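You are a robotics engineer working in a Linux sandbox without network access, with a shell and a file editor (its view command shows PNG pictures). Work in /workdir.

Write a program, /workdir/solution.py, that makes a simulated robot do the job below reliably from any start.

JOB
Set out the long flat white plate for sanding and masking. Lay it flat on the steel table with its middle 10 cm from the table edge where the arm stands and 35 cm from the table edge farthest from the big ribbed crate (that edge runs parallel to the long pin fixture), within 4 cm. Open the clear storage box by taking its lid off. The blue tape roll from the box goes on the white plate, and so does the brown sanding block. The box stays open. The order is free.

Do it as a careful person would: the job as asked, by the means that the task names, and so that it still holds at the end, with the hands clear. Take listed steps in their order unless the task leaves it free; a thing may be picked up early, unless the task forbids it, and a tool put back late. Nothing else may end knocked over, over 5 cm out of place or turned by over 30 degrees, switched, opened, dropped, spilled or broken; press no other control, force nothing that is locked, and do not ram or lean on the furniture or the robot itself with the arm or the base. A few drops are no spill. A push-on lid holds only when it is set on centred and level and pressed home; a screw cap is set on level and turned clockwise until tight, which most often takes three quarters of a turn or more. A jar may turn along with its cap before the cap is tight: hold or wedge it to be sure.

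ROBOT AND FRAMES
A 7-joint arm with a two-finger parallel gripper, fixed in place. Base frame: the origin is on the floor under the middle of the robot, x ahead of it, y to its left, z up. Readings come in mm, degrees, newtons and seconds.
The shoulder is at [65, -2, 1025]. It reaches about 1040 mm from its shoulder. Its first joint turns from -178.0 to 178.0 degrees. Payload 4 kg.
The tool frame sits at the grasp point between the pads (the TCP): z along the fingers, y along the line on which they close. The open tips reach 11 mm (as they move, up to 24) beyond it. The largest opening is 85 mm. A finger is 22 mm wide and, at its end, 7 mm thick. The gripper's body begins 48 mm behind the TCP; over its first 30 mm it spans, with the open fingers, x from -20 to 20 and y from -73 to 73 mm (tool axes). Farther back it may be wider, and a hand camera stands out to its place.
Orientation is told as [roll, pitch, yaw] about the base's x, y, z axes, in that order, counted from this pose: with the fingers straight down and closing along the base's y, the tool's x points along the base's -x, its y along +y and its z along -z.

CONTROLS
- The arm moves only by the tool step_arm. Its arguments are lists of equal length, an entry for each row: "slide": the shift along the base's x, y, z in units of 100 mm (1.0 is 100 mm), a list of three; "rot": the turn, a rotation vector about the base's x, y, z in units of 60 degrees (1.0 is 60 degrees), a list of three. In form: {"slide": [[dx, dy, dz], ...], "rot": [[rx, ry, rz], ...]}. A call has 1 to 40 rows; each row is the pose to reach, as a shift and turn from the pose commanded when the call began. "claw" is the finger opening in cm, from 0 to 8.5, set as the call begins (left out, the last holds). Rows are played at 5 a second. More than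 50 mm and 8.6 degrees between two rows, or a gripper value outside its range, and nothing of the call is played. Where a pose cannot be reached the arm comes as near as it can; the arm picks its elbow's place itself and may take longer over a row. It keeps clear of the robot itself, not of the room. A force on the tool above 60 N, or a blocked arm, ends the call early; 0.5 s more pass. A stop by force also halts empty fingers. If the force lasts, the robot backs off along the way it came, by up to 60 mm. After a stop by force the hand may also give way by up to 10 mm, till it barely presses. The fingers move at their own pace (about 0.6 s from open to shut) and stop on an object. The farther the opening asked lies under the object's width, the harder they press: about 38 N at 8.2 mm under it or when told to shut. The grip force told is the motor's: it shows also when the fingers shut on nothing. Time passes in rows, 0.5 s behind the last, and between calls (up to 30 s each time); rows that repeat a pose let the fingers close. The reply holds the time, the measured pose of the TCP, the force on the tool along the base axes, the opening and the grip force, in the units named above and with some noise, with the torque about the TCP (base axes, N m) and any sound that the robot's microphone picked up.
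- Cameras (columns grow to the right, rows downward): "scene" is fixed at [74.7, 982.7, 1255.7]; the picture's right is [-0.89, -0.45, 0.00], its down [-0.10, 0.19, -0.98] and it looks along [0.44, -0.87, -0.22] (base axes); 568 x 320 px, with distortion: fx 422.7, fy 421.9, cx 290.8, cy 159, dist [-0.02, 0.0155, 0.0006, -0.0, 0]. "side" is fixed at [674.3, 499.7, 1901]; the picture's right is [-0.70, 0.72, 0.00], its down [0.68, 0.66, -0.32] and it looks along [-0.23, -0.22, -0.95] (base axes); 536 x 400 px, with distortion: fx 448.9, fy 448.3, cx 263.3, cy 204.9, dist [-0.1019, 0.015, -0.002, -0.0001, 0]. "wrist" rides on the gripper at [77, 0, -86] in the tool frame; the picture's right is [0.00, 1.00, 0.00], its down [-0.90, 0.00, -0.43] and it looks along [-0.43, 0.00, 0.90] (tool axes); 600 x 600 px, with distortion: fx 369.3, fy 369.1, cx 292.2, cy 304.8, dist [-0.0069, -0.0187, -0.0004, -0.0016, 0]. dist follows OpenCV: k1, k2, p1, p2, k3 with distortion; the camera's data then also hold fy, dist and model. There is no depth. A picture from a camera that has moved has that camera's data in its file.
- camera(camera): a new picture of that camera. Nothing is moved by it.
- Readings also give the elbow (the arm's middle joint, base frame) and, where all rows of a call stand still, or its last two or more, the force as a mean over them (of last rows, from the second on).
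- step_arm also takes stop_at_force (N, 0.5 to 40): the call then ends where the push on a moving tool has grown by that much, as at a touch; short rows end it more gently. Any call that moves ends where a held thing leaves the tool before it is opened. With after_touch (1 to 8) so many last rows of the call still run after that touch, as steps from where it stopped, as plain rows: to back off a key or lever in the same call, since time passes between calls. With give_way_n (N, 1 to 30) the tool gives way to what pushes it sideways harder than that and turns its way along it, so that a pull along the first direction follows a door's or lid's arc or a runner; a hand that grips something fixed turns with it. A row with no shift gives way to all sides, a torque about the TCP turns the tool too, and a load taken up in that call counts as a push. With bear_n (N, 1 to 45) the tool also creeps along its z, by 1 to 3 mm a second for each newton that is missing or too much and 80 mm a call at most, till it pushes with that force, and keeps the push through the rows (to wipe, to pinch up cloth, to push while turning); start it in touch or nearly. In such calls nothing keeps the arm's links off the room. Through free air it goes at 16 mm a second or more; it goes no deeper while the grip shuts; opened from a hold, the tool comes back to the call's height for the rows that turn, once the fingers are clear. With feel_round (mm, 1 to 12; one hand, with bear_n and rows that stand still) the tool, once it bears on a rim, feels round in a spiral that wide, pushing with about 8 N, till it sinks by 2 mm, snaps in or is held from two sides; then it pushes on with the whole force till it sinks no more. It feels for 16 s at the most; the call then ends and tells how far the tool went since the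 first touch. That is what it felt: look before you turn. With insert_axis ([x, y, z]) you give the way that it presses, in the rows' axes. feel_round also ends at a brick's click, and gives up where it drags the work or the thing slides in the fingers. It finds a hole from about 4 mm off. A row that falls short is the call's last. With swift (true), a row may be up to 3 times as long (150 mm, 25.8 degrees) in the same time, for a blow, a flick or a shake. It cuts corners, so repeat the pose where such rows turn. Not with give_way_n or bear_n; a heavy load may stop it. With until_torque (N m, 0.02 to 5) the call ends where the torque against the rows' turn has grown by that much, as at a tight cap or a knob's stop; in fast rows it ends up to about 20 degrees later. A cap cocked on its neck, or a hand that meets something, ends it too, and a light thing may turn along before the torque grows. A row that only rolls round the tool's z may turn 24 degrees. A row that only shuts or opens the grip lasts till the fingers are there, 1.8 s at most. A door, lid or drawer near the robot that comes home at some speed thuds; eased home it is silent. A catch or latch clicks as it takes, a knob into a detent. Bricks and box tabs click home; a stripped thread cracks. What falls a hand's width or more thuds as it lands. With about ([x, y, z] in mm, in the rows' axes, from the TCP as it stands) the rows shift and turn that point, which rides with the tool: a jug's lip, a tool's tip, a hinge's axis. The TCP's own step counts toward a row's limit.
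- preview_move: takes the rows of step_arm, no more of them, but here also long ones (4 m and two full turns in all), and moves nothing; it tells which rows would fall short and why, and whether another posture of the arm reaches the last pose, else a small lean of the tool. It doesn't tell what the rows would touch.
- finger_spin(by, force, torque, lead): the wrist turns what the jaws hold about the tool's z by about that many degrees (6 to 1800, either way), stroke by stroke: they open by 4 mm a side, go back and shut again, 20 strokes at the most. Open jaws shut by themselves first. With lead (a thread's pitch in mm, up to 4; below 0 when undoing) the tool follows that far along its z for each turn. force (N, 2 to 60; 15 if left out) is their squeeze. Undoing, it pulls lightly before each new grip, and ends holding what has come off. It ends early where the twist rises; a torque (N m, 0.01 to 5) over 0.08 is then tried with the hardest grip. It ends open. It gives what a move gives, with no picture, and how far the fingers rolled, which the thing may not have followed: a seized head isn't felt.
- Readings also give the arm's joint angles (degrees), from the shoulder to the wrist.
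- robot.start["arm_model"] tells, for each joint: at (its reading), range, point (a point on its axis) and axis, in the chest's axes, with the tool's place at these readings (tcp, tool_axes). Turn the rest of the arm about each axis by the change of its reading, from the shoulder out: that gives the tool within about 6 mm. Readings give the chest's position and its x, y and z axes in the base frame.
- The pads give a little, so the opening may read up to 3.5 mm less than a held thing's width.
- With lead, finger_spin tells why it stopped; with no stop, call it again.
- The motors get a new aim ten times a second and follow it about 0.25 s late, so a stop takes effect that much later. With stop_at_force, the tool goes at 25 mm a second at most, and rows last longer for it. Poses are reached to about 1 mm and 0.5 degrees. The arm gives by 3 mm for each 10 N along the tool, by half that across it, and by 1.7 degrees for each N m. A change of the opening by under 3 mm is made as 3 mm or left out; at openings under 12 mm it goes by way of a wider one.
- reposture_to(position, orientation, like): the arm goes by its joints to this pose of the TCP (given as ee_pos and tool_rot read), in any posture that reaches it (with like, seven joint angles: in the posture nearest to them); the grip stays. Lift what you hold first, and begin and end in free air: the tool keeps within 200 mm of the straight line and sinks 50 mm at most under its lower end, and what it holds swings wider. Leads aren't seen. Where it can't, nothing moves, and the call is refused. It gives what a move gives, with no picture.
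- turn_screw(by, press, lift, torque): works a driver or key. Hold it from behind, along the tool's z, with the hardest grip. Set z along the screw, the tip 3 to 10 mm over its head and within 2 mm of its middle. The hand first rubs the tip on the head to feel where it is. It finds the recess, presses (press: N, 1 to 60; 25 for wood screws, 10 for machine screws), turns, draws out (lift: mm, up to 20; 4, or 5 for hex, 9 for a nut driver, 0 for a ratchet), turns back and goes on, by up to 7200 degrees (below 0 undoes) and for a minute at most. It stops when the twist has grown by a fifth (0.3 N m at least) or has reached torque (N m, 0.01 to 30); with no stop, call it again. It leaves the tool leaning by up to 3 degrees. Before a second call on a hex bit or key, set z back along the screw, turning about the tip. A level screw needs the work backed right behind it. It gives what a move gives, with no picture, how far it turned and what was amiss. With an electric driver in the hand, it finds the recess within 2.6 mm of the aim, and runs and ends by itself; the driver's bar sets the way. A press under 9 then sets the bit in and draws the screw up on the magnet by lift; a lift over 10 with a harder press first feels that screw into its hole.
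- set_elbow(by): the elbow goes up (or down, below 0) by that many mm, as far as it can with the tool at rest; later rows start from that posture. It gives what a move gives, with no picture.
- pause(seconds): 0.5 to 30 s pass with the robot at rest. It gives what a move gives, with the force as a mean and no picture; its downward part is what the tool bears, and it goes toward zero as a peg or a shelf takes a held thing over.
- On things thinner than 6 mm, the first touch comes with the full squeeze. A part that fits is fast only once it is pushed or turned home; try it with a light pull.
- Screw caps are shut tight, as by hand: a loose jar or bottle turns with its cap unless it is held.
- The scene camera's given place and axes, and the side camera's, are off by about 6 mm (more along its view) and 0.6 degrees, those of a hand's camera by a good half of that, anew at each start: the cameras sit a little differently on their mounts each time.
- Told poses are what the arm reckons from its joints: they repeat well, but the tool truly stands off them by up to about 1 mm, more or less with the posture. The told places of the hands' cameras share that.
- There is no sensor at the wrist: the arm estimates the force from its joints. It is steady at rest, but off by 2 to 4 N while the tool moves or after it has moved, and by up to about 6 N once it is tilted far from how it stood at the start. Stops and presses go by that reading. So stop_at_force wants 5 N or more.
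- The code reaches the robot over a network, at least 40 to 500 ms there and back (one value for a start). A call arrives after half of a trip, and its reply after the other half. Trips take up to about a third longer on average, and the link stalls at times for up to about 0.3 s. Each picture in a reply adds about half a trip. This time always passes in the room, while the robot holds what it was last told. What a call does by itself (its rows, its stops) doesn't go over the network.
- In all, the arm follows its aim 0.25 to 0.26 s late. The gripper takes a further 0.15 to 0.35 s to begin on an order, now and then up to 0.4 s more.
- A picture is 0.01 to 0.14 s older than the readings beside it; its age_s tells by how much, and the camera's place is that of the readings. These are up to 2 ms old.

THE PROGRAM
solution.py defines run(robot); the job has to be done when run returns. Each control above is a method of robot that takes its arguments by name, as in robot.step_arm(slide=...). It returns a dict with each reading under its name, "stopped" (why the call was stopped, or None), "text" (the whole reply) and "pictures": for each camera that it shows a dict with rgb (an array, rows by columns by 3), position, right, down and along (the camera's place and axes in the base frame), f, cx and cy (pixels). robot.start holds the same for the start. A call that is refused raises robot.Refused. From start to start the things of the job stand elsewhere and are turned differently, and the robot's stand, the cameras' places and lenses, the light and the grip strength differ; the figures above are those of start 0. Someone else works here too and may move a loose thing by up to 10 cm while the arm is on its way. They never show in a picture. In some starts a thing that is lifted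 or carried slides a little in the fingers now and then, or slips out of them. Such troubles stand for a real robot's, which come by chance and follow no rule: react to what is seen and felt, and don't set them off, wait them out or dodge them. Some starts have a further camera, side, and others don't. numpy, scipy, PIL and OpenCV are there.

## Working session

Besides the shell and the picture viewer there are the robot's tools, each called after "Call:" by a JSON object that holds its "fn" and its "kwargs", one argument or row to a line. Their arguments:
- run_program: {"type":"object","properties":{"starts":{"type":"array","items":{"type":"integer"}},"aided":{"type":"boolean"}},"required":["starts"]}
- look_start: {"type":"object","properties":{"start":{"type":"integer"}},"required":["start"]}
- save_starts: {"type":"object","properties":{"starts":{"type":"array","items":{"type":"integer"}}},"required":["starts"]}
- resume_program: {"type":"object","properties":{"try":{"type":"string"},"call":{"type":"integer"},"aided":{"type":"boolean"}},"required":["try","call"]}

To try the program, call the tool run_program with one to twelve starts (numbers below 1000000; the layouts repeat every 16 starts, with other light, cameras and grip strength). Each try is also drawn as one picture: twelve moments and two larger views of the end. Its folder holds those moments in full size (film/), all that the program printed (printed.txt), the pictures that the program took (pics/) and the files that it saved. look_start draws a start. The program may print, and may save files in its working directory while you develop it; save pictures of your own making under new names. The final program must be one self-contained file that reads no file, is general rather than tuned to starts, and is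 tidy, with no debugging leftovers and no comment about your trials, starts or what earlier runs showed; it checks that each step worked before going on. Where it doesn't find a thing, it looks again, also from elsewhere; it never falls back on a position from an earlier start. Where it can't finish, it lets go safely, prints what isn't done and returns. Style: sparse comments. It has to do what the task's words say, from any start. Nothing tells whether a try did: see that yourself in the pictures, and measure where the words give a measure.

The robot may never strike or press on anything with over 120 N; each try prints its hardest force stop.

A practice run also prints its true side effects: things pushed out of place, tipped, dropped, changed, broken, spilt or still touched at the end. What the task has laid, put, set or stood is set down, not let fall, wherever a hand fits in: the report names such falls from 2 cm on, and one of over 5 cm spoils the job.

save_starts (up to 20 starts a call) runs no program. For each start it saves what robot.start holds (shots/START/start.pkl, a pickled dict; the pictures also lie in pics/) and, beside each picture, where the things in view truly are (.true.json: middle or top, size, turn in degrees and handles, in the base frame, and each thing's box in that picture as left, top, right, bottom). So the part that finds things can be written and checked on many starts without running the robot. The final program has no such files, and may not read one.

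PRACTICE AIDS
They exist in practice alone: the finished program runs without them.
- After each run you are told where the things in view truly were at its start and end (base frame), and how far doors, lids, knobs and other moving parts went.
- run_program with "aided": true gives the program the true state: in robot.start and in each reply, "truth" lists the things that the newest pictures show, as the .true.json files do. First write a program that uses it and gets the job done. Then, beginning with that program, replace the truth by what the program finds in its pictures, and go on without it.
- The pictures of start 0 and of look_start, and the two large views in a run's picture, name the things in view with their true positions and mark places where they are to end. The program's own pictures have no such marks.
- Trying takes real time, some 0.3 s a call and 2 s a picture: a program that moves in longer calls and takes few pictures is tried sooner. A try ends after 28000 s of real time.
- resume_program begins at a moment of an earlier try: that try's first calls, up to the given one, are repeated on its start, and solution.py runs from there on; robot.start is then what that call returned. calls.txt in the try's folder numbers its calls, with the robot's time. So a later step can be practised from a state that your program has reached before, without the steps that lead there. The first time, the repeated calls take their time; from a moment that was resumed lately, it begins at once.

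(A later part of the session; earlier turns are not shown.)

```bash
cd /workdir && cat src/d_job.py | head -520
```

```text
SURVEY = ((560, 66, 1330, 32), (560, 30, 1330, 32), (480, 5, 1340, 32), (380, 35, 1270, 20))
WIDER_SURVEY = ((480, -25, 1340, 32), (620, 12, 1250, 48), (620, 48, 1250, 48), (420, 80, 1300, 24))
HOVER, LIFT = 50.0, 24.0
HAND_OUTLINE = ((151.0, 150.0, 0.0), 30.0)  # of its wide parts, and how far above a load's bottom they begin
PITCH = 36.0  # of the fingers and the lid between them, below the horizontal
GAP = 56.0  # between the rim and a lid that lies too far back on the box: room for a finger
LEANING = 12.0  # the tilt beyond which the lid no longer lies on the rim
ATTEMPTS, ROUNDS = 8, 4


def polar_pose(radius, bearing, z, lean):
    return np.r_[SHOULDER[:2] + radius * direction(bearing), z, bearing, lean, 0]


def over(xy, z, heading, lean, opening=OPEN):
    """The pose that has the fingertips above a point, reaching down to a height."""
    along, across = direction(lean)
    tip = tip_length(opening)
    return np.r_[xy - direction(heading) * tip * across, z + tip * along + 11 * abs(across), heading, lean, 0]


class Grasp(NamedTuple):
    take: np.ndarray
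    put: np.ndarray
    opening: float
    width: float


@dataclass
class LidGrip:
    """Poses that pinch a lid's long edge, one finger under its skirt and one on top."""
    hook: float  # between the fingers and the lid as they take hold
    side: int  # of the camera
    along: float = 0.0  # from the middle of the edge
    slack: float = 0.0

    def __post_init__(self):
        self.reach = LID_OVERHANG + self.slack
        self.depth = (self.reach - 0.7) / np.cos(np.radians(self.hook))
        self.wide = self.pinch(self.hook) + 16 + 1.5 * self.slack

    def pinch(self, angle):
        """The opening at which the pads meet a lid that lies at an angle to them."""
        cosine, sine = direction(angle)
        return (LID[2] + self.depth * sine) / cosine

    def pose(self, tip, heading, pitch, opening):
        """The pose that puts the tip of the lower pad at a point, the fingers pointing along the heading."""
        pose = np.r_[tip + np.r_[direction(heading + 90) * self.along, 0], heading + 90 * self.side, 0,
                     (pitch - 90) * self.side]
        return drawn_back(shifted(pose, rotation(pose)[:, 1] * self.side * opening / 2), tip_length(opening))

    def under(self, edge, heading, reach):
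        """The open hand, its lower fingertip so far beyond the edge and a little below it."""
        drop = self.depth * np.sin(np.radians(self.hook)) + 3.5 + 0.7 * self.slack
        return self.pose(edge + np.r_[direction(heading) * reach, -drop], heading, self.hook, self.wide)

    def hinged(self, edge, heading, tilt, hinge=(LID[1], 0), pitch=PITCH, opening=None):
        """The pose at the edge of a lid that is tilted about a hinge, given as (ahead, above) of that edge."""
        cosine, sine = direction(tilt)
        forward = hinge[0] * (1 - cosine) - hinge[1] * sine + self.depth * direction(pitch)[0]
        upward = hinge[1] * (1 - cosine) + hinge[0] * sine - self.depth * direction(pitch)[1]
        return self.pose(edge + np.r_[direction(heading) * forward, upward], heading, pitch,
                         opening or self.pinch(pitch - tilt))

    def opening_arc(self, edge, heading):
        """Swings the lid up about its far edge until it lies in line with the fingers."""
        ahead, end = np.r_[direction(heading), 0], min(self.hook, PITCH)
        return [self.hinged(edge + ahead * 6 * tilt / PITCH, heading, tilt, (LID[1] - 9, 8),
                            np.interp(tilt, (5, end), (self.hook, end)))
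                for tilt in np.r_[0, 0.3, 0.6, 1, 1.5, 2, 3, 4, 5, np.linspace(6, end, int(end / 1.6))]]

    def laying_arc(self, pose):
        """From a pose at which the lid's far edge has come down."""
        heading = pose[3] - 90 * self.side
        ahead = np.r_[direction(heading), 0]
        edge = (pose - self.hinged(np.zeros(3), heading, PITCH))[:3]
        return [self.hinged(edge + ahead * 20 * (1 - tilt / PITCH), heading, tilt, opening=45)
                for tilt in np.linspace(PITCH - 4.5, 5.5, 14)]


def near_edge(lid):
    """The bottom middle of the long edge that faces the robot, and the heading from there across the lid."""
    heading = facing(lid.angle + 90, azimuth(lid.xy))
    return np.r_[lid.xy - direction(heading) * LID[1] / 2, lid.bottom], heading


def box_under(lid):
    return Thing(lid.xy, TABLE_Z + BOX[2], lid.angle, BOX)


class Job:
    def __init__(self, robot):
        self.arm = Arm(robot)
        self.eye = Eye(self.arm)
        self.things = {}
        self.held = self.lid_grip = None
        self.set_down = set()

    # Looking

    def survey(self):
        """Find everything from high above."""
        self.stand_off()
        views = []
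        for places in (SURVEY, WIDER_SURVEY):
            views += self.eye.look(*(polar_pose(*place) for place in places))
            for size in (TABLE, PLATE, LID, DISH, BLOCK):
                if size not in self.things:
                    self.note(find(size, views, searches=1))
                if size == PLATE and size in self.things:
                    for view in views:
                        view.hide(self.things[PLATE])
            missing = [NAMES[size] for size in (TABLE, PLATE, LID) if size not in self.things]
            if not missing:
                lid = self.note(fit(replace(self.things[LID].level, top=LID_TOP), views, 3))
                return self.note(box_under(lid))
        raise Trouble(f'the {missing[0]} was not found')

    def note(self, thing):
        if thing:
            self.things[thing.size] = thing
            self.arm.clear_z = max(LID_TOP, *(other.peak - 6 for other in self.things.values())) + 65
        return thing

    def seek(self, size, distance):
        """Find a thing again: first where it was, then from two sides, then from all round."""
        near = self.things.get(size)
        aim = near or self.things.get(DISH if size == BLOCK else BOX, self.things[BOX])
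        views = self.eye.look(viewpoint(aim.centre, distance))
        found = find(size, views, near)
        if not found or found.tilt:
            near = found or near
            aim = near or aim
            aside = np.r_[direction(azimuth(aim.xy) + 90) * distance / 4, 0]
            views += self.eye.look(*(viewpoint(aim.centre + side * aside, distance + 60) for side in (-1, 1)))
            found = find(size, views, near) or find(size, views[1:], near)
        for places in (SURVEY, WIDER_SURVEY):
            if not found:
                views = self.eye.look(*(polar_pose(*place) for place in places))
                found = find(size, views) or find(size, views, near)
        if not found:
            raise Trouble(f'the {NAMES[size]} was not found')
        return self.note(found)

    # Room

    def others(self, *sizes):
        return [thing for size, thing in self.things.items() if size not in (TABLE, *sizes)]

    def hand_room(self, pose, opening, *sizes):
        """The least room beside or under the hand, among all things but those named."""
        points, room = pose[:3] + hand_points(opening) @ rotation(pose).T, np.inf
        for thing in self.others(*sizes):
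            beside = thing.distance(points)
            if thing.size in (BOX, DISH):
                beside = np.abs(beside) - 5
            room = min(room, np.maximum(beside, points[:, 2] - thing.height(points)).min())
        return room

    @property
    def goal(self):
        return self.things[TABLE].world([GOAL[0], -GOAL[1]])

    def plate_spot(self):
        """At the goal, clear of other things, and as nearly along the table's edge as room allows."""
        table = self.things[TABLE]
        shifts = np.array([(0, 0)] + [direction(angle) * size for angle in range(0, 360, 30) for size in (7, 14)])
        others = self.others(PLATE, *(size for size in (TAPE, BLOCK) if self.on_plate(self.things.get(size))))
        options = []
        for turn in range(-90, 90, 5):
            spots = Thing(self.goal + shifts, TABLE_Z + PLATE[2], table.angle + 90 + turn, PLATE)
            room = np.min([spots.gap(other) for other in others], axis=0)
            cost = 10 * np.maximum(0, 18 - room) + 1.5 * np.linalg.norm(shifts, axis=1) + abs(turn)
            best = cost.argmin()
            if room[best] > 4:
                options.append((cost[best], replace(spots, xy=spots.xy[best])))
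        if not options:
            raise Trouble('there is no room for the plate')
        options.sort(key=lambda option: option[0])
        if self.lid_grip or self.things[LID].top < LID_TOP - 10:
            return options[0][1]
        grip, chosen, lowest = self.choose_lid_grip(self.things[LID]), None, np.inf
        for cost, spot in options:
            if cost < lowest:
                cost += 4 * max(0, 22 - self.lid_spot(spot, grip)[1])
                if cost < lowest:
                    chosen, lowest = spot, cost
        return chosen

    def table_room(self, places, others):
        """The room that a thing would have on the table, at each of many places."""
        table = self.things[TABLE]
        depth, along = table.local(places.xy).T
        deep, long = map(places.extent, table.axes)
        return np.min([depth - deep / 2 - 40, TABLE[0] - depth - deep, 25 - (along + long) / 3, TABLE[1] + along - long,
                       *(places.gap(other) for other in others)], axis=0)

    def lid_spot(self, plate, grip):
        """The roomiest place on the bare table where the hand can lay the lid, and how much room it has."""
        table, box = self.things[TABLE], self.things[BOX]
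        places = table.world(list(product(range(130, 460, 10), range(-800, -120, 10))))
        others = [plate] + self.others(PLATE, LID)
        options = []
        for turn in range(0, 61, 10):
            heading = table.angle + turn
            lids = Thing(places, TABLE_Z + LID[2], heading + 90, LID)
            hands = Thing(lids.world([grip.along, LID[1] / 2 + 25]), 0, heading, (50, 40, 0))
            room = np.min([self.table_room(lids, others), lids.gap(box) - 18,
                           *(hands.gap(other) - min(98, 1.5 * (other.top - TABLE_Z - 6)) for other in others)], axis=0)
            worth = np.minimum(room, 45) - 0.1 * turn - 0.02 * box.distance(places)
            options += [(worth[i], room[i], replace(lids, xy=places[i])) for i in np.flatnonzero(room > 3)]
        for _, room, spot in sorted(options, key=lambda option: -option[0]):
            poses = [grip.hinged(*near_edge(spot), tilt) for tilt in (0, PITCH)]
            if all(map(reachable, poses + [shifted(poses[1], UP * 160)])):
                return spot, room
        return None, 0

    def spot_on_plate(self, size):
        """A place on the plate that leaves its middle free, the tape to the left and the block to the right."""
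        plate = self.things[PLATE]
        angle = facing(plate.angle, 90)
        spots = [Thing(plate.xy + direction(angle) * side * along, plate.top + size[2], angle, size)
                 for side in ((1, -1) if size == TAPE else (-1, 1)) for along in (size[0] / 2 + 20, 150, 20)]
        return max(spots, key=lambda spot: min(20, *(spot.gap(other) for other in self.others(PLATE, size))))

    def on_plate(self, thing):
        plate = self.things[PLATE]
        return bool(thing) and plate.distance(thing.xy) < -15 and abs(thing.bottom - plate.top) < 14

    # Carrying the plate, the tape and the block

    def grasp(self, thing, spot):
        """The best way to take a thing and set it on a spot: across its middle, or the roll by its wall."""
        bearing = azimuth(thing.xy)
        turns = range(0, 360, 15) if thing.round else (0, 180)
        there = azimuth(spot.xy) if thing.round else facing(spot.angle, azimuth(spot.xy) + 20)
        height = 0 if thing.size == PLATE else 0.4 * thing.size[2]
        pinches = [(0, OPEN, thing.size[1])] + [(side * 31, 40, 14) for side in (-1, 1) if thing.round]
        options = []
        for (aside, opening, width), turn, lean in product(pinches, turns, range(-30, 41, 2)):
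            take, put = (over(place.xy + direction(heading + 90) * aside, place.bottom + height, heading, lean, opening)
                         for place, heading in ((thing, thing.angle + turn), (spot, there)))
            grasp = Grasp(tilted(take, thing), put, opening, width)
            options.append((abs(lean) + abs(grasp.take[3] - bearing - 10) / 6 + 2 * abs(aside), grasp))
        beneath = [size for size in (PLATE, LID) if self.bears(size, thing)]
        best, lowest = None, np.inf
        for cost, grasp in sorted(options, key=lambda option: option[0]):
            poses = grasp.take, drawn_back(grasp.take, HOVER)
            higher = shifted(grasp.take, UP * 80), shifted(grasp.put, UP * 80)
            if cost < lowest and all(map(reachable, (*poses, grasp.put, *higher))):
                room = min(16, *(self.hand_room(pose, grasp.opening, thing.size, *beneath) for pose in poses))
                if room > -3 and cost + 4 * (16 - room) < lowest:
                    best, lowest = grasp, cost + 4 * (16 - room)
        if best is None:
            raise Crowded(f'the hand cannot get at the {NAMES[thing.size]}')
        return best

    def bears(self, size, thing):
        base = self.things[size]
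        return base.distance(thing.xy) < 0 and base.top < thing.top

    def carrying_path(self, thing, spot, take, put):
        """Poses that keep the load a little above whatever is under it, ending just above the spot."""
        steps = np.arange(int(max(np.linalg.norm(put[:2] - take[:2]) / 20, abs(put[3] - take[3]) / 4)) + 2)
        shares = steps / steps[-1]
        poses = take + np.outer(shares, put - take)
        others = [other for other in self.others(thing.size) if thing.size != PLATE or not self.on_plate(other)]
        floors = np.where(steps, spot.bottom, max(spot.bottom, thing.bottom))
        for other, (outline, above) in product(others, ((thing.size, 0), HAND_OUTLINE)):
            gaps = np.array([Thing(pose[:2], 0, pose[3], outline).gap(other) for pose in poses])
            margins = np.minimum(max(gaps[0], 0) + 6 * steps, max(gaps[-1], 0) + 6 * steps[::-1]) - 2
            floors = np.maximum(floors, np.where(gaps < np.minimum(margins, 22), other.peak - above, 0))
        bottoms = np.max(floors - 22 * np.abs(np.subtract.outer(steps, steps)), axis=1) + LIFT
        poses[:, 2] = bottoms + (thing.peak - thing.top) * (1 - shares) + put[2] - spot.bottom
        return [*(raised(pose, pose[2]) for pose in poses), shifted(put, UP * LIFT)]

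    def close_in(self, thing, spot):
        """Hover over a thing until it is seen right under the fingers."""
        for _ in range(4):
            seen = find(thing.size, self.eye.look(drawn_back(self.grasp(thing, spot).take, HOVER)), thing)
            if not seen:
                break
            seen, shift = self.note(seen), np.linalg.norm(seen.centre - thing.centre)
            if shift < 7:
                if not thing.tilt and not seen.tilt and thing.round:
                    seen.angle = thing.angle
                return seen
            thing = seen
        raise Trouble(f'the {NAMES[thing.size]} is no longer where it was')

    def transfer(self, thing, spot):
        arm, name = self.arm, NAMES[thing.size]
        try:
            thing = self.close_in(thing, spot)
            take, put, opening, width = self.grasp(thing, spot)
        except Crowded:
            return self.push_free(self.things[thing.size], 45)
        if opening < OPEN:
            arm.grip(opening)
        arm.approach(drawn_back(take, thing.size[2] * 0.6 + 16))
        touched = arm.feel(drawn_back(take, -6 if thing.size == PLATE else 0))
        height = (arm.pose - take)[:3] @ thing.frame[:, 2]
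        if height > (3.5 if thing.size == PLATE else 6):
            raise Trouble(f'a finger landed on something beside the {name}')
        if thing.size == PLATE:  # the tips grow longer as they close
            growth = tip_length(PLATE[1]) - tip_length(OPEN)
            arm.move(drawn_back(arm.pose, growth - 0.3 if touched else 6))
        seen = find(thing.size, self.eye.look(), thing, searches=0)
        if not seen or np.linalg.norm(seen.xy - thing.xy) > 12:
            raise Trouble(f'the {name} is no longer where it was')
        self.set_down.discard(thing.size)
        self.held = thing
        arm.grip(0)
        if abs(arm.opening - width) > 6:
            raise Trouble(f'the {name} is not between the fingers')
        arm.move(drawn_back(arm.pose, 15 if thing.size == PLATE else 30), step=10)
        path = self.carrying_path(thing, spot, arm.pose, put)
        arm.move(raised(arm.pose, path[0][2]), step=14)
        arm.follow(path[1:], step=30 if thing.size == PLATE else 42)
        if not arm.feel(shifted(put, UP * -14)):
            raise Trouble(f'the {name} met nothing to rest on')
        arm.grip(opening)
        self.held = None
        self.note(spot)
        self.set_down.add(thing.size)
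        arm.move(shifted(drawn_back(arm.pose, 20), UP * 25), step=15)
        if opening < OPEN:
            arm.grip(OPEN)

    # The lid

    def choose_lid_grip(self, lid, least=PITCH):
        """The flattest grip within reach: mid-edge, or on a leaning lid as near to there as the hand has room."""
        edge, heading = near_edge(lid)
        downhill = np.degrees(np.arcsin(lid.frame[:2, 2] @ direction(heading)))
        leaning = lid.tilt > LEANING
        places = sorted(range(-160, 161, 20), key=abs) if leaning else [0]
        for along, side, hook in product(places, (1, -1), np.arange(max(least - downhill, 6), 53 - downhill, 2)):
            grip = LidGrip(hook, side, along, 10 * leaning)
            deep, *arc = (tilted(pose, lid) for pose in (grip.under(edge, heading, grip.reach),
                                                         *grip.opening_arc(edge, heading)))
            if (all(map(reachable, (deep, drawn_back(deep, 30), *arc, shifted(arc[-1], UP * 40)))) and
                    (not leaning or deep[2] > TABLE_Z + 70 and self.hand_room(deep, grip.wide, LID) > 4)):
                return grip
        raise Crowded('the hand cannot get at the lid')

    def hook_lid(self, lid, grip):
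        """Put one finger under the lid's near edge. Returns the edge as it was felt."""
        arm = self.arm
        edge, heading = near_edge(lid)
        entry, deep = (tilted(grip.under(edge, heading, reach), lid) for reach in (4, grip.reach + 4))
        arm.reposture(raised(drawn_back(entry, HOVER), arm.clear_z + 110))
        seen = fit(lid, self.eye.look(), 3)
        if np.linalg.norm(seen.xy - lid.xy) > 22:
            raise Trouble('the lid is no longer where it was')
        arm.move(shifted(drawn_back(entry, HOVER), UP * 40), claw=grip.wide / 10)
        arm.approach(drawn_back(entry, HOVER))
        if arm.feel(entry, 8) and np.linalg.norm((arm.pose - entry)[:3]) > 6:
            raise Trouble('a finger did not get under the lid')
        if arm.feel(deep, 5):
            reach = max(6, 4 + (arm.pose - entry)[:3] @ (deep - entry)[:3] / grip.reach)
            return edge + np.r_[direction(heading) * min(reach - grip.reach, 4), 0]
        return edge

    def lift_lid(self, lid, grip):
        """Pinch the lid's near edge, swing it up about its far edge, and lay it on the table."""
        arm = self.arm
        spot, _ = self.lid_spot(self.things[PLATE], grip)
        if spot is None:
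            raise Trouble('there is no room for the lid')
        heading = near_edge(lid)[1]
        arc = [tilted(pose, lid) for pose in grip.opening_arc(self.hook_lid(lid, grip), heading)]
        arm.move(arc[0], step=4)
        self.held, self.lid_grip = lid, grip
        arm.grip(0)
        arm.play(arc[1:])
        if abs(arm.opening - LID[2]) > 5:
            raise Trouble('the lid is not between the fingers')
        down = grip.hinged(*near_edge(spot), PITCH)
        down = shifted(down, np.r_[direction(near_edge(spot)[1]) * -15, 0])
        high = down[2] + BOX[2] + 32
        free = at_height(shifted(arm.pose, np.r_[direction(heading) * 4, 0]), max(arm.pose[2] + 27, high - 15))
        back = np.r_[free[:2] - direction(heading) * 60, high, facing(heading + 90 * grip.side, down[3], 360), down[4:]]
        arm.follow([free, back], step=14)
        arm.move(at_height(down, high), step=45)
        arm.move(shifted(down, UP * 30))
        arm.feel(down)
        self.lay_lid()
        self.note(spot)
        self.stand_off()

    def lay_lid(self):
        """Let the lid's near edge down on the lower finger, then draw the finger out."""
        arm = self.arm
        ahead = np.r_[direction(arm.pose[3] - 90 * self.lid_grip.side), 0]
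        arc = self.lid_grip.laying_arc(arm.pose)
        arm.grip(45)
        if not arm.play(arc, stop_at_force=10):
            arm.feel(shifted(arm.pose, UP * -28), 5)
        self.held = None
        arm.move(shifted(arm.pose, ahead * -(self.lid_grip.reach + 19) + UP * 1.5), step=4)
        arm.move(shifted(arm.pose, ahead * -15 + UP * 80))

    # Pushing what has fallen

    def pushing_poses(self, thing, shift):
        """Where the closed fingertips begin and end a push on a thing's side, or None if they have no room."""
        way = shift / np.linalg.norm(shift)
        reach = thing.size[0] / 2 if thing.round else 0.5 / np.max(np.abs(thing.axes @ way) / thing.size[:2])
        contact, start = thing.xy - way * reach, thing.xy - way * (reach + 28)
        floor = max([TABLE_Z] + [other.height(contact) for other in self.others(thing.size)
                                 if other.distance([start, contact]).min() < 14])
        z = max(thing.height(contact) - 14, floor + 2.5)
        for lean, turn in product(range(0, 41, 8), (0, 90, -90)):
            first, last = (over(xy, z, azimuth(start) + turn, lean, 0) for xy in (start, contact - way * 11 + shift))
            if (z < thing.height(contact) - 2 and all(map(reachable, (first, last, shifted(first, UP * 80)))) and
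                    min(self.hand_room(pose, 0, thing.size) for pose in (first, (first + last) / 2, last)) > 2):
                return first, last
        return None

    def push(self, thing, shifts):
        """Push a thing by the first of some shifts that the hand has room for."""
        arm = self.arm
        poses = next(filter(None, (self.pushing_poses(thing, shift) for shift in shifts)), None)
        if not poses:
            raise Trouble(f'the hand cannot get at the {NAMES[thing.size]}')
        arm.move(raised(arm.pose, arm.clear_z))
        arm.grip(0)
        arm.travel(poses[0])
        self.set_down.discard(thing.size)
        arm.move(poses[1], step=5, stop_at_force=12)
        stroke = (arm.pose - poses[0])[:3]
        self.note(thing.moved(stroke))
        arm.move(shifted(arm.pose, UP * 40 - stroke * 0.1))
        self.stand_off()

    def push_free(self, thing, wanted):
        """Push a thing the shortest way to where it has the wanted room all round."""
        if self.things[BOX].distance(thing.xy) < 0 and thing.bottom < TABLE_Z + BOX[2] - 10:
            raise Trouble(f'the hand cannot get at the {NAMES[thing.size]} in the box')
        shifts = np.array([direction(thing.angle + turn) * length
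                           for length in range(20, 240, 20) for turn in range(0, 360, 15)])
        now, halfway, room = (self.table_room(replace(thing, xy=thing.xy + shifts * share), self.others(thing.size))
                              for share in (0, 0.5, 1))
        order = np.argsort(0.05 * np.linalg.norm(shifts, axis=1) - np.minimum(room, wanted))
        self.push(thing, [shifts[i] for i in order if room[i] > now[i] + 5 and halfway[i] > min(now[i], 0) - 5])

    # The steps: each looks first, and returns True if it finds nothing to do

    def lay_plate(self):
        plate = self.seek(PLATE, 330)
        if np.linalg.norm(plate.xy - self.goal) < 24 and plate.peak < TABLE_Z + PLATE[2] + 5:
            if PLATE in self.set_down or self.on_plate(self.things.get(TAPE)):
                self.note(replace(plate, top=TABLE_Z + PLATE[2]))
                return True
        return self.transfer(plate, self.plate_spot())

    def open_box(self):
        lid = self.seek(LID, 400)
        if lid.peak < TABLE_Z + 70:
            return lid.gap(self.things[PLATE]) > 0 or self.push_free(lid, 15)
        if not lid.tilt and abs(lid.top - LID_TOP) < 6:
            lid = self.note(replace(lid, top=LID_TOP))
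            if not self.lid_grip:
                self.note(box_under(lid))
        edge, heading = near_edge(lid)
        overhang = self.things[BOX].distance(edge)
        if lid.tilt > LEANING or overhang > 3:
            try:
                return self.lift_lid(lid, self.choose_lid_grip(lid))
            except Crowded:
                if self.things[BOX].distance(lid.xy) > 40:  # it leans against the outside of the box
                    return True
                raise
        if overhang < 5 - GAP:
            return self.lift_lid(lid, self.choose_lid_grip(lid, 50))
        return self.push(lid, [direction(heading) * (GAP + 5 + overhang)])

    def put_on_plate(self, size):
        thing = self.seek(size, 280)
        if size in self.set_down and self.on_plate(thing):
            return True
        return self.transfer(thing, self.spot_on_plate(size))

    # Keeping order

    def stand_off(self):
        """Open the hand, high up and in the arm's usual posture."""
        self.arm.move(raised(self.arm.pose, self.arm.clear_z + 110), 40)
        self.arm.grip(OPEN)
        self.arm.reposture(polar_pose(480, azimuth(self.arm.pose), 1300, 24))

    def release(self):
        """Set down what is still held, and take note of where it has got to."""
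        arm, thing = self.arm, self.held
        if not thing:
            return
        self.held = None
        thing.xy = arm.pose[:2] + (rotation(arm.pose)[:2, 2] * LID[1] / 1.6 if thing.size == LID else 0)
        arm.grip(0)
        if arm.opening > 6:
            with suppress(Trouble):
                arm.feel(at_height(arm.pose, TABLE_Z))
            if thing.size == LID:
                self.lay_lid()
            else:
                arm.grip(OPEN)

    def let_go(self):
        for stage in (self.release, lambda: self.arm.move(drawn_back(self.arm.pose, 45), step=10), self.stand_off):
            with suppress(Trouble):
                stage()

    def achieve(self, step):
        """Repeat a step until it finds nothing to do. Returns how many attempts that took, or None if it fails."""
        for attempt in range(ATTEMPTS):
            try:
                if step():
                    return attempt
```

```bash
cd /workdir && sed -n 520,560p src/d_job.py; cat src/dev.py; cat mk.sh mkd.sh mkx.sh ed.py sm.sh sd.sh tz.sh tq.sh falls.py
```

```text
                    return attempt
            except Trouble as trouble:
                print(f'Interrupted: {trouble}')
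                self.let_go()
        return None

    def run(self):
        """Go through the steps until a whole round finds nothing to do. Returns the steps that are not done."""
        steps = {'laying the plate out': self.lay_plate, 'taking the lid off': self.open_box,
                 'putting the tape roll on the plate': lambda: self.put_on_plate(TAPE),
                 'putting the sanding block on the plate': lambda: self.put_on_plate(BLOCK)}
        failed, worked = [], []
        if self.achieve(self.survey) is None:
            return list(steps)
        for _ in range(ROUNDS):
            worked = []
            for name, step in steps.items():
                attempts = 0 if name in failed else self.achieve(step)
                if attempts is None and step == self.lay_plate:
                    return list(steps)
                if attempts != 0:
                    (worked if attempts else failed).append(name)
            if not worked:
                break
        return failed + worked


def run(robot):
    undone = Job(robot).run()
    print('Not done: ' + '; '.join(undone) if undone else 'Done.')


import json as _json, sys as _sys, traceback as _tb, time as _time
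_LOG = []
_SEEN = {}
_DROP = None
_TN = {PLATE: 'flat white plate', LID: 'storage box lid', BOX: 'clear storage box', TAPE: 'tape roll', BLOCK: 'sanding block', DISH: 'steel parts dish'}
def _job():
    f = _sys._getframe(2)
    while f:
        if isinstance(f.f_locals.get('self'), Job): return f.f_locals['self'], '%s:%d' % (f.f_code.co_name, f.f_lineno)
        f = f.f_back
    return None, ''
class _Spy:
    def __init__(s, robot):
        s.r = robot; s.start = robot.start; s.Refused = robot.Refused; s.n = 0; s.f = open('trace.txt', 'w'); s.true = {}; s.note(robot.start); s.last = robot.start
        s.rng = np.random.default_rng(int(np.asarray(robot.start['pictures']['wrist']['rgb']).sum()) if robot.start.get('pictures') else 0)
        s.drops = {size: [size, s.rng.uniform(lo, hi)] for size, lo, hi in _DROP or []}
        if _DROP: print('drops', {NAMES[k]: round(v[1]) for k, v in s.drops.items()}, file=s.f)
    def note(s, r):
        for t in r.get('truth', []):
            s.true[t['name']] = t
            if 'yaw' in t and 'centre' in t and t['name'] not in ('sealed pack of bushes', 'hard rubber pad'):
                key = (tuple(t['centre']), t['yaw'], t['tilt'])
                old = _SEEN.get(t['name'])
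                if old is None or np.abs(np.subtract(old[0], key[0])).max() > 1.5 or abs(wrap(old[1] - key[1])) > 1.5 or abs(old[2] - key[2]) > 1.5:
                    _SEEN[t['name']] = key; print('      TRUE', t['name'], *key, file=s.f)
    def __getattr__(s, name):
        def call(**kw):
            job, w = _job()
            try:
                cut = None; s.drop = job and job.held and s.drops.get(job.held.size)
                if s.drop and name == 'step_arm' and job.held and job.held.size == s.drop[0] and 'claw' not in kw and s.last['grip_width'] < 80 and not (s.drop[0] == LID and len(kw['slide']) == 30 and s.last['grip_width'] > 22):
                    way = np.cumsum(np.linalg.norm(np.diff(np.vstack([[0, 0, 0], kw['slide']]), axis=0), axis=1)) * 100
                    if way[-1] > s.drop[1]: cut = int(np.searchsorted(way, s.drop[1])) + 1
                    s.drop[1] -= way[-1]
                if cut:
                    del s.drops[s.drop[0]]
                    cut = max(1, cut - 2)
                    s.r.step_arm(**dict(kw, slide=kw['slide'][:cut], rot=kw['rot'][:cut]))
                    still = dict(slide=[[0, 0, 0]] * 4, rot=[[0, 0, 0]] * 4)
                    rest = list(range(cut, min(cut + 4, len(kw['slide'])))) or [cut - 1]
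                    R = lambda v: Rotation.from_rotvec(np.multiply(v, 60), degrees=True)
                    s.r.step_arm(claw=min(8.5, s.last['grip_width'] / 10 + 1.2), slide=[np.subtract(kw['slide'][i], kw['slide'][cut - 1]).tolist() for i in rest],
                                 rot=[((R(kw['rot'][i]) * R(kw['rot'][cut - 1]).inv()).as_rotvec(degrees=True) / 60).tolist() for i in rest],
                                 **{k: v for k, v in kw.items() if k == 'stop_at_force'})
                    r = dict(s.r.step_arm(claw=0, **still), stopped='EMULATED the held thing left the tool'); s.n += 2
                else: r = getattr(s.r, name)(**kw)
            except s.Refused as e:
                print('REFUSED', w, name, str(e)[:200], file=s.f); s.f.flush(); raise
            s.n += 1
            if name == 'camera':
                _LOG.append(dict(n=s.n, where=w, truth=r.get('truth'), ee_pos=s.last['ee_pos'], tool_rot=s.last['tool_rot'], w=s.last['grip_width']))
                _json.dump(_LOG, open('log.json', 'w')); print(s.n, w, 'camera', len(_LOG) - 1, file=s.f)
            elif 'ee_pos' in r:
                s.last = r
                extra = [(k, v) for k, v in r.items() if k not in ('stopped', 'text', 'time', 'ee_pos', 'tool_rot', 'force', 'mean force', 'ft_torque', 'grip_width', 'grasp_force', 'joint angles', 'elbow', 'chest position', 'chest axes', 'truth', 'pictures', 'stopped in row', "joints allow a turn about the tool's z of", 'arm_model')]
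                print(s.n, w, name[:5], len(kw.get('slide', [])), 't', r['time'], r['ee_pos'], [round(v) for v in r['tool_rot']], 'F', r['force'], 'w', r['grip_width'], 'q', [round(v) for v in r['joint angles']], ('TOUCH' if 'as much as' in (r['stopped'] or '') else (r['stopped'] or '')[:90]), str([e for e in extra if 'stopped' not in e[0]] or '')[:200], file=s.f)
            s.note(r)
            s.f.flush()
            return r
        return call
_find = find
def find(size, views, near=None, searches=2):
    t0 = _time.time(); f = _find(size, views, near, searches); t = _SPY.true.get(_TN.get(size))
    text = 'None'
    if f:
        text = '%.0f,%.0f,%.0f a%.0f s%.0f b%.0f q%.2f' % (*f.centre, f.angle, f.slope, f.bank, merit(f, views))
        if t:
            e = f.centre - f.frame[:, 2] * size[2] / 2 - t['centre']
            text += ' err %.0f,%.0f,%.0f tilt %.0f' % (*e, f.tilt - t['tilt']) + (' BAD' if np.abs(e).max() > 10 else '')
    print('      FIND', NAMES[size], len(views), text, '%.1fs' % (_time.time() - t0), file=_SPY.f); _SPY.f.flush()
    return f
_run = run
def run(robot):
    global _SPY
    _SPY = _Spy(robot)
    try: _run(_SPY)
    except Exception:
        print('CRASH', _tb.format_exc().strip().split('\n')[-1], [(f.name, f.lineno) for f in _tb.extract_tb(_sys.exc_info()[2])][2:])
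        _SPY.camera(camera='wrist')
_survey = Job.survey
def _dev_survey(self):
    r = _survey(self)
    t = _SPY.true.get('clear storage box')
    if t and np.linalg.norm(self.things[BOX].xy - t['centre'][:2]) > 20:
        self.note(Thing(np.array(t['centre'][:2], float), 1026.0, t['yaw'] + 90, BOX)); self.lid_grip = LidGrip(36, 1)
        print('dev: box from truth')
    return r
Job.survey = _dev_survey
#!/bin/bash
# usage: mk.sh aided | dev | final
cd /workdir/src
case $1 in
aided) cat a_head.py b_arm.py aided.py d_job.py dev.py > ../solution.py;;
dev) cat a_head.py b_arm.py c_eye.py d_job.py dev.py > ../solution.py;;
final) cat a_head.py b_arm.py c_eye.py d_job.py > ../solution.py;;
esac
python3 -m py_compile ../solution.py
#!/bin/bash
# mkd.sh "[(LID,10,600)]"
cd /workdir; ./mk.sh dev; sed -i "s/^_DROP = None/_DROP = $1/" solution.py; python3 -m py_compile solution.py
#!/bin/bash
# mkx.sh experiment.py : job code + spy + experiment
cd /workdir/src; cat a_head.py b_arm.py c_eye.py d_job.py ../$1 dev.py > ../solution.py; python3 -m py_compile ../solution.py
import sys
def sub(f,*pairs):
    p='/workdir/src/'+f;s=open(p).read()
    for a,b in zip(pairs[::2],pairs[1::2]):
        assert s.count(a)==1,(f,s.count(a),a)
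        s=s.replace(a,b)
    open(p,'w').write(s)
def between(f,a,b,new):
    p='/workdir/src/'+f;s=open(p).read()
    assert s.count(a)==1,(f,s.count(a),a)
    i=s.index(a);j=s.index(b,i+1) if b else len(s)
    open(p,'w').write(s[:i]+new+s[j:])
#!/bin/bash
# sm.sh runprefix : troubles and bad finds of each start
for d in /workdir/runs/$1_*; do echo "== $(basename $d)"; grep -E 'BAD|None|REFUSED|heard|left the|out of reach|stopped in|blocked' $d/trace.txt | grep -v -E "'pop'|sanding block 4 None" | sed -E 's/ q \[[^]]*\]//; s/step_ //; s/, /,/g; s/; the commanded pose.*measured one//; s/^ +//' | cut -c1-${2:-170}; done
#!/bin/bash
# sd.sh prefix : what followed each drop
for d in /workdir/runs/$1_*; do echo "== $(basename $d) $(head -8 $d/trace.txt | grep drops | tr -d "'")"; grep -E 'BAD|None|REFUSED|left the|out of reach|stopped in|blocked|push_lid:[0-9]+ step_ [0-9]+ .*TOUCH' $d/trace.txt | grep -v -E "sanding block 4 None" | sed -E 's/ q \[[^]]*\]//; s/step_ //; s/, /,/g; s/; the commanded pose.*measured one//; s/^ +//; s/ t [0-9.]+//; s/EMULATED the held thing left the tool/EMU/; s/ F \[[^]]*\] w [0-9.]+ EMU/ EMU/' | cut -c1-${2:-130}; done
#!/bin/bash
./tq.sh $1 ${2:-0} ${3:-999} 190 | sed -E 's/ q \[[^]]*\]//' | grep -v -E "${4:-TRUE (flat|tape|sanding|steel|label)}" | cut -c1-130
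#!/bin/bash
awk -v a=$2 -v b=$3 '/^[0-9]/{n=$1} n>=a&&n<=b' /workdir/runs/$1/trace.txt | grep -v -E ' pause | camera ' | sed -E 's/step_ //; s/, /,/g; s/; the commanded pose.*measured one//; s/^ +/ /; s/ t [0-9.]+//' | cut -c1-${4:-220}
import sys,re,glob
for d in sorted(glob.glob('runs/%s_*'%sys.argv[1])):
    L=open(d+'/trace.txt').read().split('\n');print(d)
    for i,l in enumerate(L):
        if 'left the tool' in l:
            m=re.search(r'^(\d+) (\S+).*? t \S+ (\[.*?\])',l)
            nxt=[x.strip()[5:] for x in L[i+1:i+4] if 'TRUE' in x][:2]
            print('  ',m.group(1),m.group(2),m.group(3),'EMU' if 'EMU' in l else 'REAL','|'.join(nxt).replace(', ',','))
```

```bash
cd /workdir && cat src/c_eye.py
```

```text
CAMERA_AXES = np.array([[0, 1, 0], [-0.9028, 0, -0.43], [-0.43, 0, 0.9028]])  # right, down, along
# Edges of the open right pad in the tool frame: start, end, and the way from dark to light.
PAD_EDGES = (((11, 44.3, -25), (11, 44.3, 3), (0, 1, 0)),
             ((11, 49.5, -25), (11, 49.5, -4), (0, -1, 0)),
             ((11, 45.0, -26.5), (11, 48.8, -26.5), (0, 0, 1)),
             ((-11, 42.5, -24), (-11, 42.5, 3), (-1, 0, 0)),
             ((-6, 42.5, 11), (6, 42.5, 11), (0, 0, 1)))
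CELL = 4.0
AREA = np.array([[120.0, -360.0], [1120.0, 1200.0]])


def sample(image, pixels):
    return map_coordinates(image, [pixels[..., 1], pixels[..., 0]], order=1, mode='constant')


def blurred(image, sigma):
    return cv2.GaussianBlur(image, (0, 0), sigma)


def edge_field(image):
    """Edge strength from 0 to 1, as a complex number whose phase is twice the gradient's direction."""
    across, down = (cv2.Sobel(image, cv2.CV_32F, *order, scale=1 / 8) for order in ((1, 0), (0, 1)))
    power = (across ** 2 + down ** 2).mean(axis=2) + 9
    return np.dstack([(across ** 2 - down ** 2).mean(axis=2) / power, 2 * (across * down).mean(axis=2) / power])


def as_complex(field):
    return np.ascontiguousarray(field, np.float32).view(np.complex64)[..., 0]


class View:
    """An undistorted picture of the hand camera, with the camera's place corrected by how it sits on its mount."""

    def __init__(self, picture, opening):
        self.lens = np.array([[picture['f'], 0, picture['cx']], [0, picture.get('fy', picture['f']), picture['cy']],
                              [0, 0, 1]])
        rgb = np.asarray(picture['rgb'], np.float32)
        self.shape = rgb.shape[:2]
        maps = cv2.initUndistortRectifyMap(self.lens, np.array(picture.get('dist', [0.0] * 5), float), None, self.lens,
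                                           self.shape[::-1], cv2.CV_32FC1)
        self.rgb = blurred(cv2.remap(rgb, *maps, cv2.INTER_LINEAR, borderMode=cv2.BORDER_REPLICATE), 0.7)
        told = np.array([picture[name] for name in ('right', 'down', 'along')], float)
        self.tool = told.T @ CAMERA_AXES
        self.tcp = np.array(picture['position']) - self.tool @ CAMERA_PLACE
        logs = np.log(blurred(self.rgb, 1.5) + 12)
        self.colours = np.dstack([-np.diff(logs), logs.mean(axis=2)])  # red to green, green to blue, brightness
        self.opening = opening
        self.fields = {}

    def mount(self, error):
        self.origin = self.tcp + self.tool @ (CAMERA_PLACE + error[:3])
        self.axes = CAMERA_AXES @ Rotation.from_rotvec(error[3:], degrees=True).as_matrix().T @ self.tool.T

    def project(self, points):
        image = (np.asarray(points) - self.origin) @ (self.lens @ self.axes).T
        return image[..., :2] / np.maximum(image[..., 2:], 1)

    def project_tool(self, points):
        return self.project(self.tcp + np.asarray(points) @ self.tool.T)

    def mask_hand(self):
        self.free = np.zeros(self.shape, np.float32)
        self.free[3:-3, 3:-3] = 1
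        half, tip = self.opening / 2, tip_length(self.opening)
        parts = [[(x, side * y, z) for x in (-width, width) for y, z in corners] for side in (-1, 1)
                 for width, corners in ((12, [(half - 1, tip + 1), (half + 11, tip + 1), (half + 17, tip - 10),
                                              (half + 17, tip - 40), (half - 1, tip - 40)]),
                                        (15, [(half + 8, tip - 38), (half + 30, tip - 38), (80, -45), (80, -70),
                                              (half - 5, -70)]))]
        for part in parts + [list(product((-22, 22), (-40, 40), (-54, -70)))]:
            self.mask(self.project_tool(part))

    def hide(self, thing):
        """Leave out of account what a thing covers."""
        corners = np.array(list(product((-0.5, 0.5), (-0.5, 0.5), [0]))) * np.add(thing.size, 8)
        self.mask(self.project(thing.centre + corners @ thing.frame.T))

    def mask(self, pixels):
        cv2.fillConvexPoly(self.free, cv2.convexHull(pixels.clip(-2e3, 2e3).astype(np.int32)), 0)
        self.fields = {}

    def field(self, sigma):
        if sigma not in self.fields:
            field = edge_field(self.rgb) * self.free[..., None]
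            self.fields[sigma] = as_complex(blurred(field, sigma) * np.hypot(1, sigma / 1.5))
        return self.fields[sigma]

    def support(self, points, tangents, sigma):
        """How well the picture's edges follow a model at each point, and whether the point is in view."""
        pixels = self.project(points)
        way = (self.project(points + tangents) - pixels) @ [1, 1j]
        return -(sample(self.field(sigma), pixels) * np.conj(way) / (way + 1e-9)).real, sample(self.free, pixels)

    def tinted(self, tint):
        if tint not in self.fields:
            ratio = (self.colours[..., :2] - self.neutral) @ [1, 1j] / complex(*tint)
            bright = self.colours[..., 2] > np.median(self.colours[:350, :, 2]) - 0.7
            self.fields[tint] = ((ratio.real > 0.7) & (np.abs(np.angle(ratio)) < 0.3) & bright) * self.free
        return self.fields[tint]

    def ground(self, pixel, z):
        ray = np.linalg.solve(self.lens @ self.axes, np.r_[pixel, 1])
        return (self.origin + ray * (z - self.origin[2]) / ray[2])[:2]

    def flatten(self, image, z, corner, cell, shape):
        """The picture laid onto a level plane: columns follow x and rows follow y."""
        plane = np.array([[cell, 0, corner[0]], [0, cell, corner[1]], [0, 0, z]]) - np.outer(self.origin, [0, 0, 1])
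        return cv2.warpPerspective(image, self.lens @ self.axes @ plane, tuple(map(int, shape)),
                                   flags=cv2.INTER_LINEAR | cv2.WARP_INVERSE_MAP)


def mount_error(views):
    """How the camera sits on its mount (shift and turn), from where the open pads appear."""
    shares = np.linspace(0, 1, 8)[:, None]
    points, tangents, lighter = (np.vstack([part, part * [1, -1, 1]]) for part in np.concatenate(
        [np.broadcast_arrays(start + shares * (np.subtract(end, start)), np.subtract(end, start) / 20, way)
         for start, end, way in PAD_EDGES], axis=1))
    grey = np.log(np.median([view.rgb.mean(axis=2) for view in views], axis=0) + 15)
    view = views[0]

    def cost(error, image, reach):
        view.mount(error * [1, 1, 1, 0.2, 0.2, 0.2])
        pixels = view.project_tool(points)
        normal = (view.project_tool(points + tangents) - pixels) @ [[0, 1], [-1, 0]]
        normal *= np.sign(((view.project_tool(points + lighter) - pixels) * normal).sum(axis=1, keepdims=True))
        normal *= reach / np.linalg.norm(normal, axis=1, keepdims=True)
        step = sample(image, pixels + normal) - sample(image, pixels - normal)
        return -np.tanh(2 * step).mean() + 2e-4 * error[:3] @ error[:3] + 2e-3 * error[3:] @ error[3:]

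    soft = blurred(grey, 2.0)
    error = min((np.r_[shift, 0, 0, 0] for shift in product(np.arange(-7.5, 8, 1.5), repeat=3)),
                key=lambda guess: cost(guess, soft, 3))
    for image, reach in ((soft, 3), (grey, 1)):
        error = minimize(cost, error, (image, reach), method='BFGS', options=dict(eps=0.05, maxiter=30)).x
    return error * [1, 1, 1, 0.2, 0.2, 0.2]


class Eye:
    def __init__(self, arm):
        self.arm = arm
        self.error = self.neutral = None

    def look(self, *poses):
        """A view from each pose, or from where the hand is. The first views serve to calibrate the camera."""
        views = []
            if pose is not None:
                self.arm.travel(pose)
            views.append(View(self.arm.picture(), self.arm.opening))
        if self.error is None:
            self.error = mount_error(views)
            self.neutral = np.median([view.colours[:300, :, :2] for view in views], axis=(0, 1, 2))
        for view in views:
            view.mount(self.error)
            view.mask_hand()
            view.neutral = self.neutral
        return views


def ring(radius, count, centre=(0, 0, 0)):
    """Points of a circle, each followed by its tangent."""
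    spokes = np.c_[direction(np.arange(count) * 360 / count).T, np.zeros(count)]
    return np.c_[centre + radius * spokes, np.cross(UP, spokes)]


def rectangle(size, spacing, corner=4.0, z=0.0):
    rows = []
    for axis, side in product((0, 1), (-1, 1)):
        for place in np.linspace(-1, 1, int(size[axis] / spacing)) * (size[axis] / 2 - corner):
            row = np.zeros(6)
            row[[axis, 1 - axis, 2, 3 + axis]] = place, side * size[1 - axis] / 2, z, 1
            rows.append(row)
    return np.array(rows)


def grid(length, width, spacing):
    steps = (np.linspace(-size / 2, size / 2, int(size / spacing) + 1) for size in (length, width))
    return np.array(list(product(*steps, [0])))


PLATE_HOLES = [ring(radius, 8, (side * x, side * y, 0)) for side in (-1, 1)
               for x, y, radius in ((185, 0, 5), (62, 0, 5), (25, 0, 3.4), (0, 25, 3.4))]
EDGES = {
    PLATE: np.vstack([rectangle((459, 74.6), 10), *PLATE_HOLES]),
    LID: np.vstack([rectangle((368, 219), 14, 25), rectangle((351, 202), 14, 20)]),
    BOX: np.vstack([rectangle((357, 211), 14, 22), rectangle((349, 203), 14, 20, -19)]),
    DISH: np.vstack([ring(74.5, 48, (0, 0, -3)), ring(63.5, 24, (0, 0, -30))]),
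    TAPE: np.vstack([ring(38, 40), ring(24.3, 28)]),
    BLOCK: rectangle((110, 61.5), 4, 3, -2.5),
    TABLE: np.array([(0, -y, 0, 0, 1, 0) for y in range(8, 800, 12)] +
                    [(x, 0, 0, 1, 0, 0) for x in range(8, 450, 8)], float),
}
FACES = {TAPE: ring(31.5, 24)[:, :3], BLOCK: grid(96, 48, 16), LID: grid(330, 180, 8)}
TINTS = {TAPE: (-0.38, -0.41), BLOCK: (0.25, 0.36)}
# The merit from which a find counts, and that from which no better one is looked for.
MERITS = {PLATE: (0.52, 0.66), LID: (0.6, 0.82), BOX: (0.5, 0.7), DISH: (0.45, 0.6), TAPE: (0.5, 0.85),
          BLOCK: (0.55, 0.85), TABLE: (0.55, 0.75)}


def support(thing, views, sigma):
    """The sum of the edge support over a thing's edge points in all views, and how many of them are in view."""
    frame, model = thing.frame, EDGES[thing.size]
    points, tangents = thing.centre + model[:, :3] @ frame.T, model[:, 3:] @ frame.T
    return np.sum([view.support(points, tangents, sigma) for view in views], axis=(0, 2))


def face_values(thing, view, image):
    """An image's values at the points of a thing's top that are in view."""
    pixels = view.project(thing.centre + FACES[thing.size] @ thing.frame.T)
    return sample(image, pixels)[sample(view.free, pixels) > 0.99]


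def merit(thing, views):
    """How well the pictures show a thing at its place, from 0 to about 1."""
    total, count = support(thing, views, 1.0)
    value = total / max(count, 0.35 * len(EDGES[thing.size]))
    if thing.size in TINTS:
        tinted = np.concatenate([face_values(thing, view, view.tinted(TINTS[thing.size])) for view in views])
        return value * tinted.sum() / max(len(tinted), 0.4 * len(FACES[thing.size]))
    if thing.size == LID:  # nothing looks dark through it
        shades = [face_values(thing, view, view.colours[..., 2]) for view in views]
        dark = sum(np.sum(shade < np.median(shade) - 0.3) for shade in shades if len(shade))
        return value * max(0.3, 1 - 5 * dark / max(1, sum(map(len, shades))))
    return value


def fit(thing, views, free, sigmas=(5.0, 2.5, 1.0)):
    """Move a thing onto the edges. The free values are x, y, angle, height, slope and bank, in that order."""
    lever = np.degrees(2 / np.array(thing.size[:2]))

    def moved(change):
        x, y, turn, rise, slope, bank = np.r_[change, np.zeros(6 - free)]
        return replace(thing, xy=thing.xy + (x, y), angle=thing.angle + turn * lever[0], top=thing.top + 2 * rise,
                       slope=thing.slope + 2 * slope * lever[0], bank=thing.bank + 2 * bank * lever[1])

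    def cost(change, sigma):
        return -support(moved(change), views, sigma)[0] / len(EDGES[thing.size]) + 1e-5 * change @ change

    change = np.zeros(free)
    for sigma in sigmas:
        simplex = change + np.vstack([np.zeros(free), np.eye(free) * sigma])
        change = minimize(cost, change, (sigma,), method='Nelder-Mead',
                          options=dict(initial_simplex=simplex, xatol=0.1 * sigma, fatol=1.0)).x
    return moved(change)


def refined(start, views):
    """The best fit from a start: level, unless a tilt matches the pictures clearly better."""
    if start.size in (TABLE, BOX, DISH):
        return fit(start, views, 3)
    flat = fit(start.level, views, 4)
    tipped = fit(fit(start, views, 6) if start.tilt else flat, views, 6, (2.5, 1.0))
    return tipped if merit(tipped, views) > merit(flat, views) + 0.05 else flat


class Search:
    """Tries a thing at every place of an area, on the pictures' edges as laid onto level planes."""

    def __init__(self, views, area, size):
        self.views, self.corner, self.model = views, area[0], EDGES[size]
        self.margin = int(np.linalg.norm(self.model[:, :3], axis=1).max() / CELL) + 2
        self.cells = ((area[1] - area[0]) / CELL).astype(int)
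        self.layers = {}

    def layer(self, z):
        if z not in self.layers:
            shape = self.cells + 2 * self.margin
            where = z, self.corner - CELL * (self.margin + 0.25), CELL / 2, 2 * shape
            total, count = 0, 0
            for view in self.views:
                free = cv2.erode(view.flatten(view.free, *where), np.ones((3, 3)))
                total = total + edge_field(view.flatten(view.rgb, *where)) * free[..., None]
                count = count + free
            mean = cv2.resize(total / np.maximum(count, 1)[..., None], tuple(shape), interpolation=cv2.INTER_AREA)
            self.layers[z] = cv2.split(blurred(mean, 0.8).astype(np.float32))
        return self.layers[z]

    def place(self, thing):
        """The best place for a thing at its given height and attitude, with its score."""
        frame = thing.frame
        points, ways = self.model[:, :3] @ frame.T, (self.model[:, 3:] @ frame.T)[:, :2] @ [1, 1j]
        heights = LID_TOP + 12 * np.round((thing.top + points[:, 2] - LID_TOP) / 12)
        cells = np.round(points[:, :2] / CELL).astype(int) + self.margin
        total = np.zeros(self.cells[::-1], np.float32)
        for (x, y), z, weights in zip(cells, heights, direction(2 * np.angle(ways, deg=True)).T):
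            for plane, weight in zip(self.layer(z), weights):
                cv2.scaleAdd(plane[y:y + self.cells[1], x:x + self.cells[0]], -weight, total, total)
        row, column = np.unravel_index(total.argmax(), total.shape)
        return total[row, column], replace(thing, xy=self.corner + CELL * np.array([column, row]))

    def best(self, guesses, count):
        return distinct([thing for _, thing in sorted(map(self.place, guesses), key=lambda hit: -hit[0])], count)


def distinct(things, count):
    kept = []
    for thing in things:
        if len(kept) < count and all(np.linalg.norm(thing.centre - other.centre) > 11 or
                                     abs(wrap(thing.angle - other.angle, 180)) > 7 or
                                     abs(thing.tilt - other.tilt) > 12 for other in kept):
            kept.append(thing)
    return kept


def patches(view, tint):
    """The middles of the largest patches of a tint."""
    mask = cv2.morphologyEx(view.tinted(tint).astype(np.uint8), cv2.MORPH_OPEN, np.ones((3, 3)))
    _, _, stats, middles = cv2.connectedComponentsWithStats(cv2.morphologyEx(mask, cv2.MORPH_CLOSE, np.ones((7, 7))))
    areas = stats[1:, cv2.CC_STAT_AREA]
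    return [middles[index + 1] for index in np.argsort(-areas)[:3] if areas[index] > 250]


def tinted_starts(size, views):
    """Rounds of starts for the tape or the block, on the patches of its tint: first level, then tilted."""
    for tilts in ([(0, 0)], [(20, 0), (-20, 0), (0, 25), (0, -25), (45, 0), (-45, 0), (70, 0), (-70, 0)]):
        angles = range(0, 180, 10) if size == BLOCK or len(tilts) > 1 else [0]
        starts = []
        for view in views:
            for pixel in patches(view, TINTS[size]):
                middles = [Thing(view.ground(pixel, z), z, angle, size, *tilt) for angle in angles
                           for z in TABLE_Z + np.arange(12, 150, 12) for tilt in tilts]
                guesses = [middle.moved(middle.frame[:, 2] * size[2] / 2) for middle in middles]
                starts += distinct(sorted(guesses, key=lambda guess: -support(guess, views, 4.0)[0]), 3)
        yield distinct(sorted(starts, key=lambda start: -merit(fit(start, views, 4, (4.0,)), views)), 5)


def outline_starts(size, views, near):
    """Rounds of starts for the large things, from a search for their edges: first level, then leaning."""
    search = Search(views, np.array([near.xy - 300, near.xy + 300]) if near else AREA, size)
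    origin = np.zeros(2)
    tops = [TABLE_Z + size[2]] + {PLATE: [LID_TOP + PLATE[2]], LID: [LID_TOP]}.get(size, [])
    angles = {TABLE: np.arange(-12, 12.1, 1.5), DISH: [0]}.get(size, range(0, 180, 3))
    yield search.best([Thing(origin, top, angle, size) for top in tops for angle in angles], 4)
    if size == PLATE:
        leaning = [Thing(origin, rest, angle, size, slope) for rest in (TABLE_Z, TABLE_Z + 40)
                   for angle in range(0, 360, 4) for slope in (6, 14, 22, 31)]
    elif size == LID and near:
        leaning = [Thing(origin, TABLE_Z, angle, size, slope, bank) for angle in range(0, 180, 4)
                   for slope in range(-27, 28, 9) for bank in range(-36, 37, 12) if 12 < np.hypot(slope, bank) < 42]
    else:
        return
    yield search.best([replace(thing, top=thing.peak + size[2]) for thing in leaning], 6)


def find(size, views, near=None, searches=2):
    """Where the pictures show a thing, or None. It is tried near a given place before any search."""
    enough, certain = MERITS[size]
    rounds = tinted_starts(size, views) if size in TINTS else outline_starts(size, views, near)
    best, highest = None, enough
    for starts in chain([[near]] if near else [], islice(rounds, searches)):
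        for thing in (refined(start, views) for start in starts):
            value = merit(thing, views)
            if value > highest and thing.bottom > TABLE_Z - 15:
                best, highest = thing, value
        if highest > certain:
            break
    return best
```

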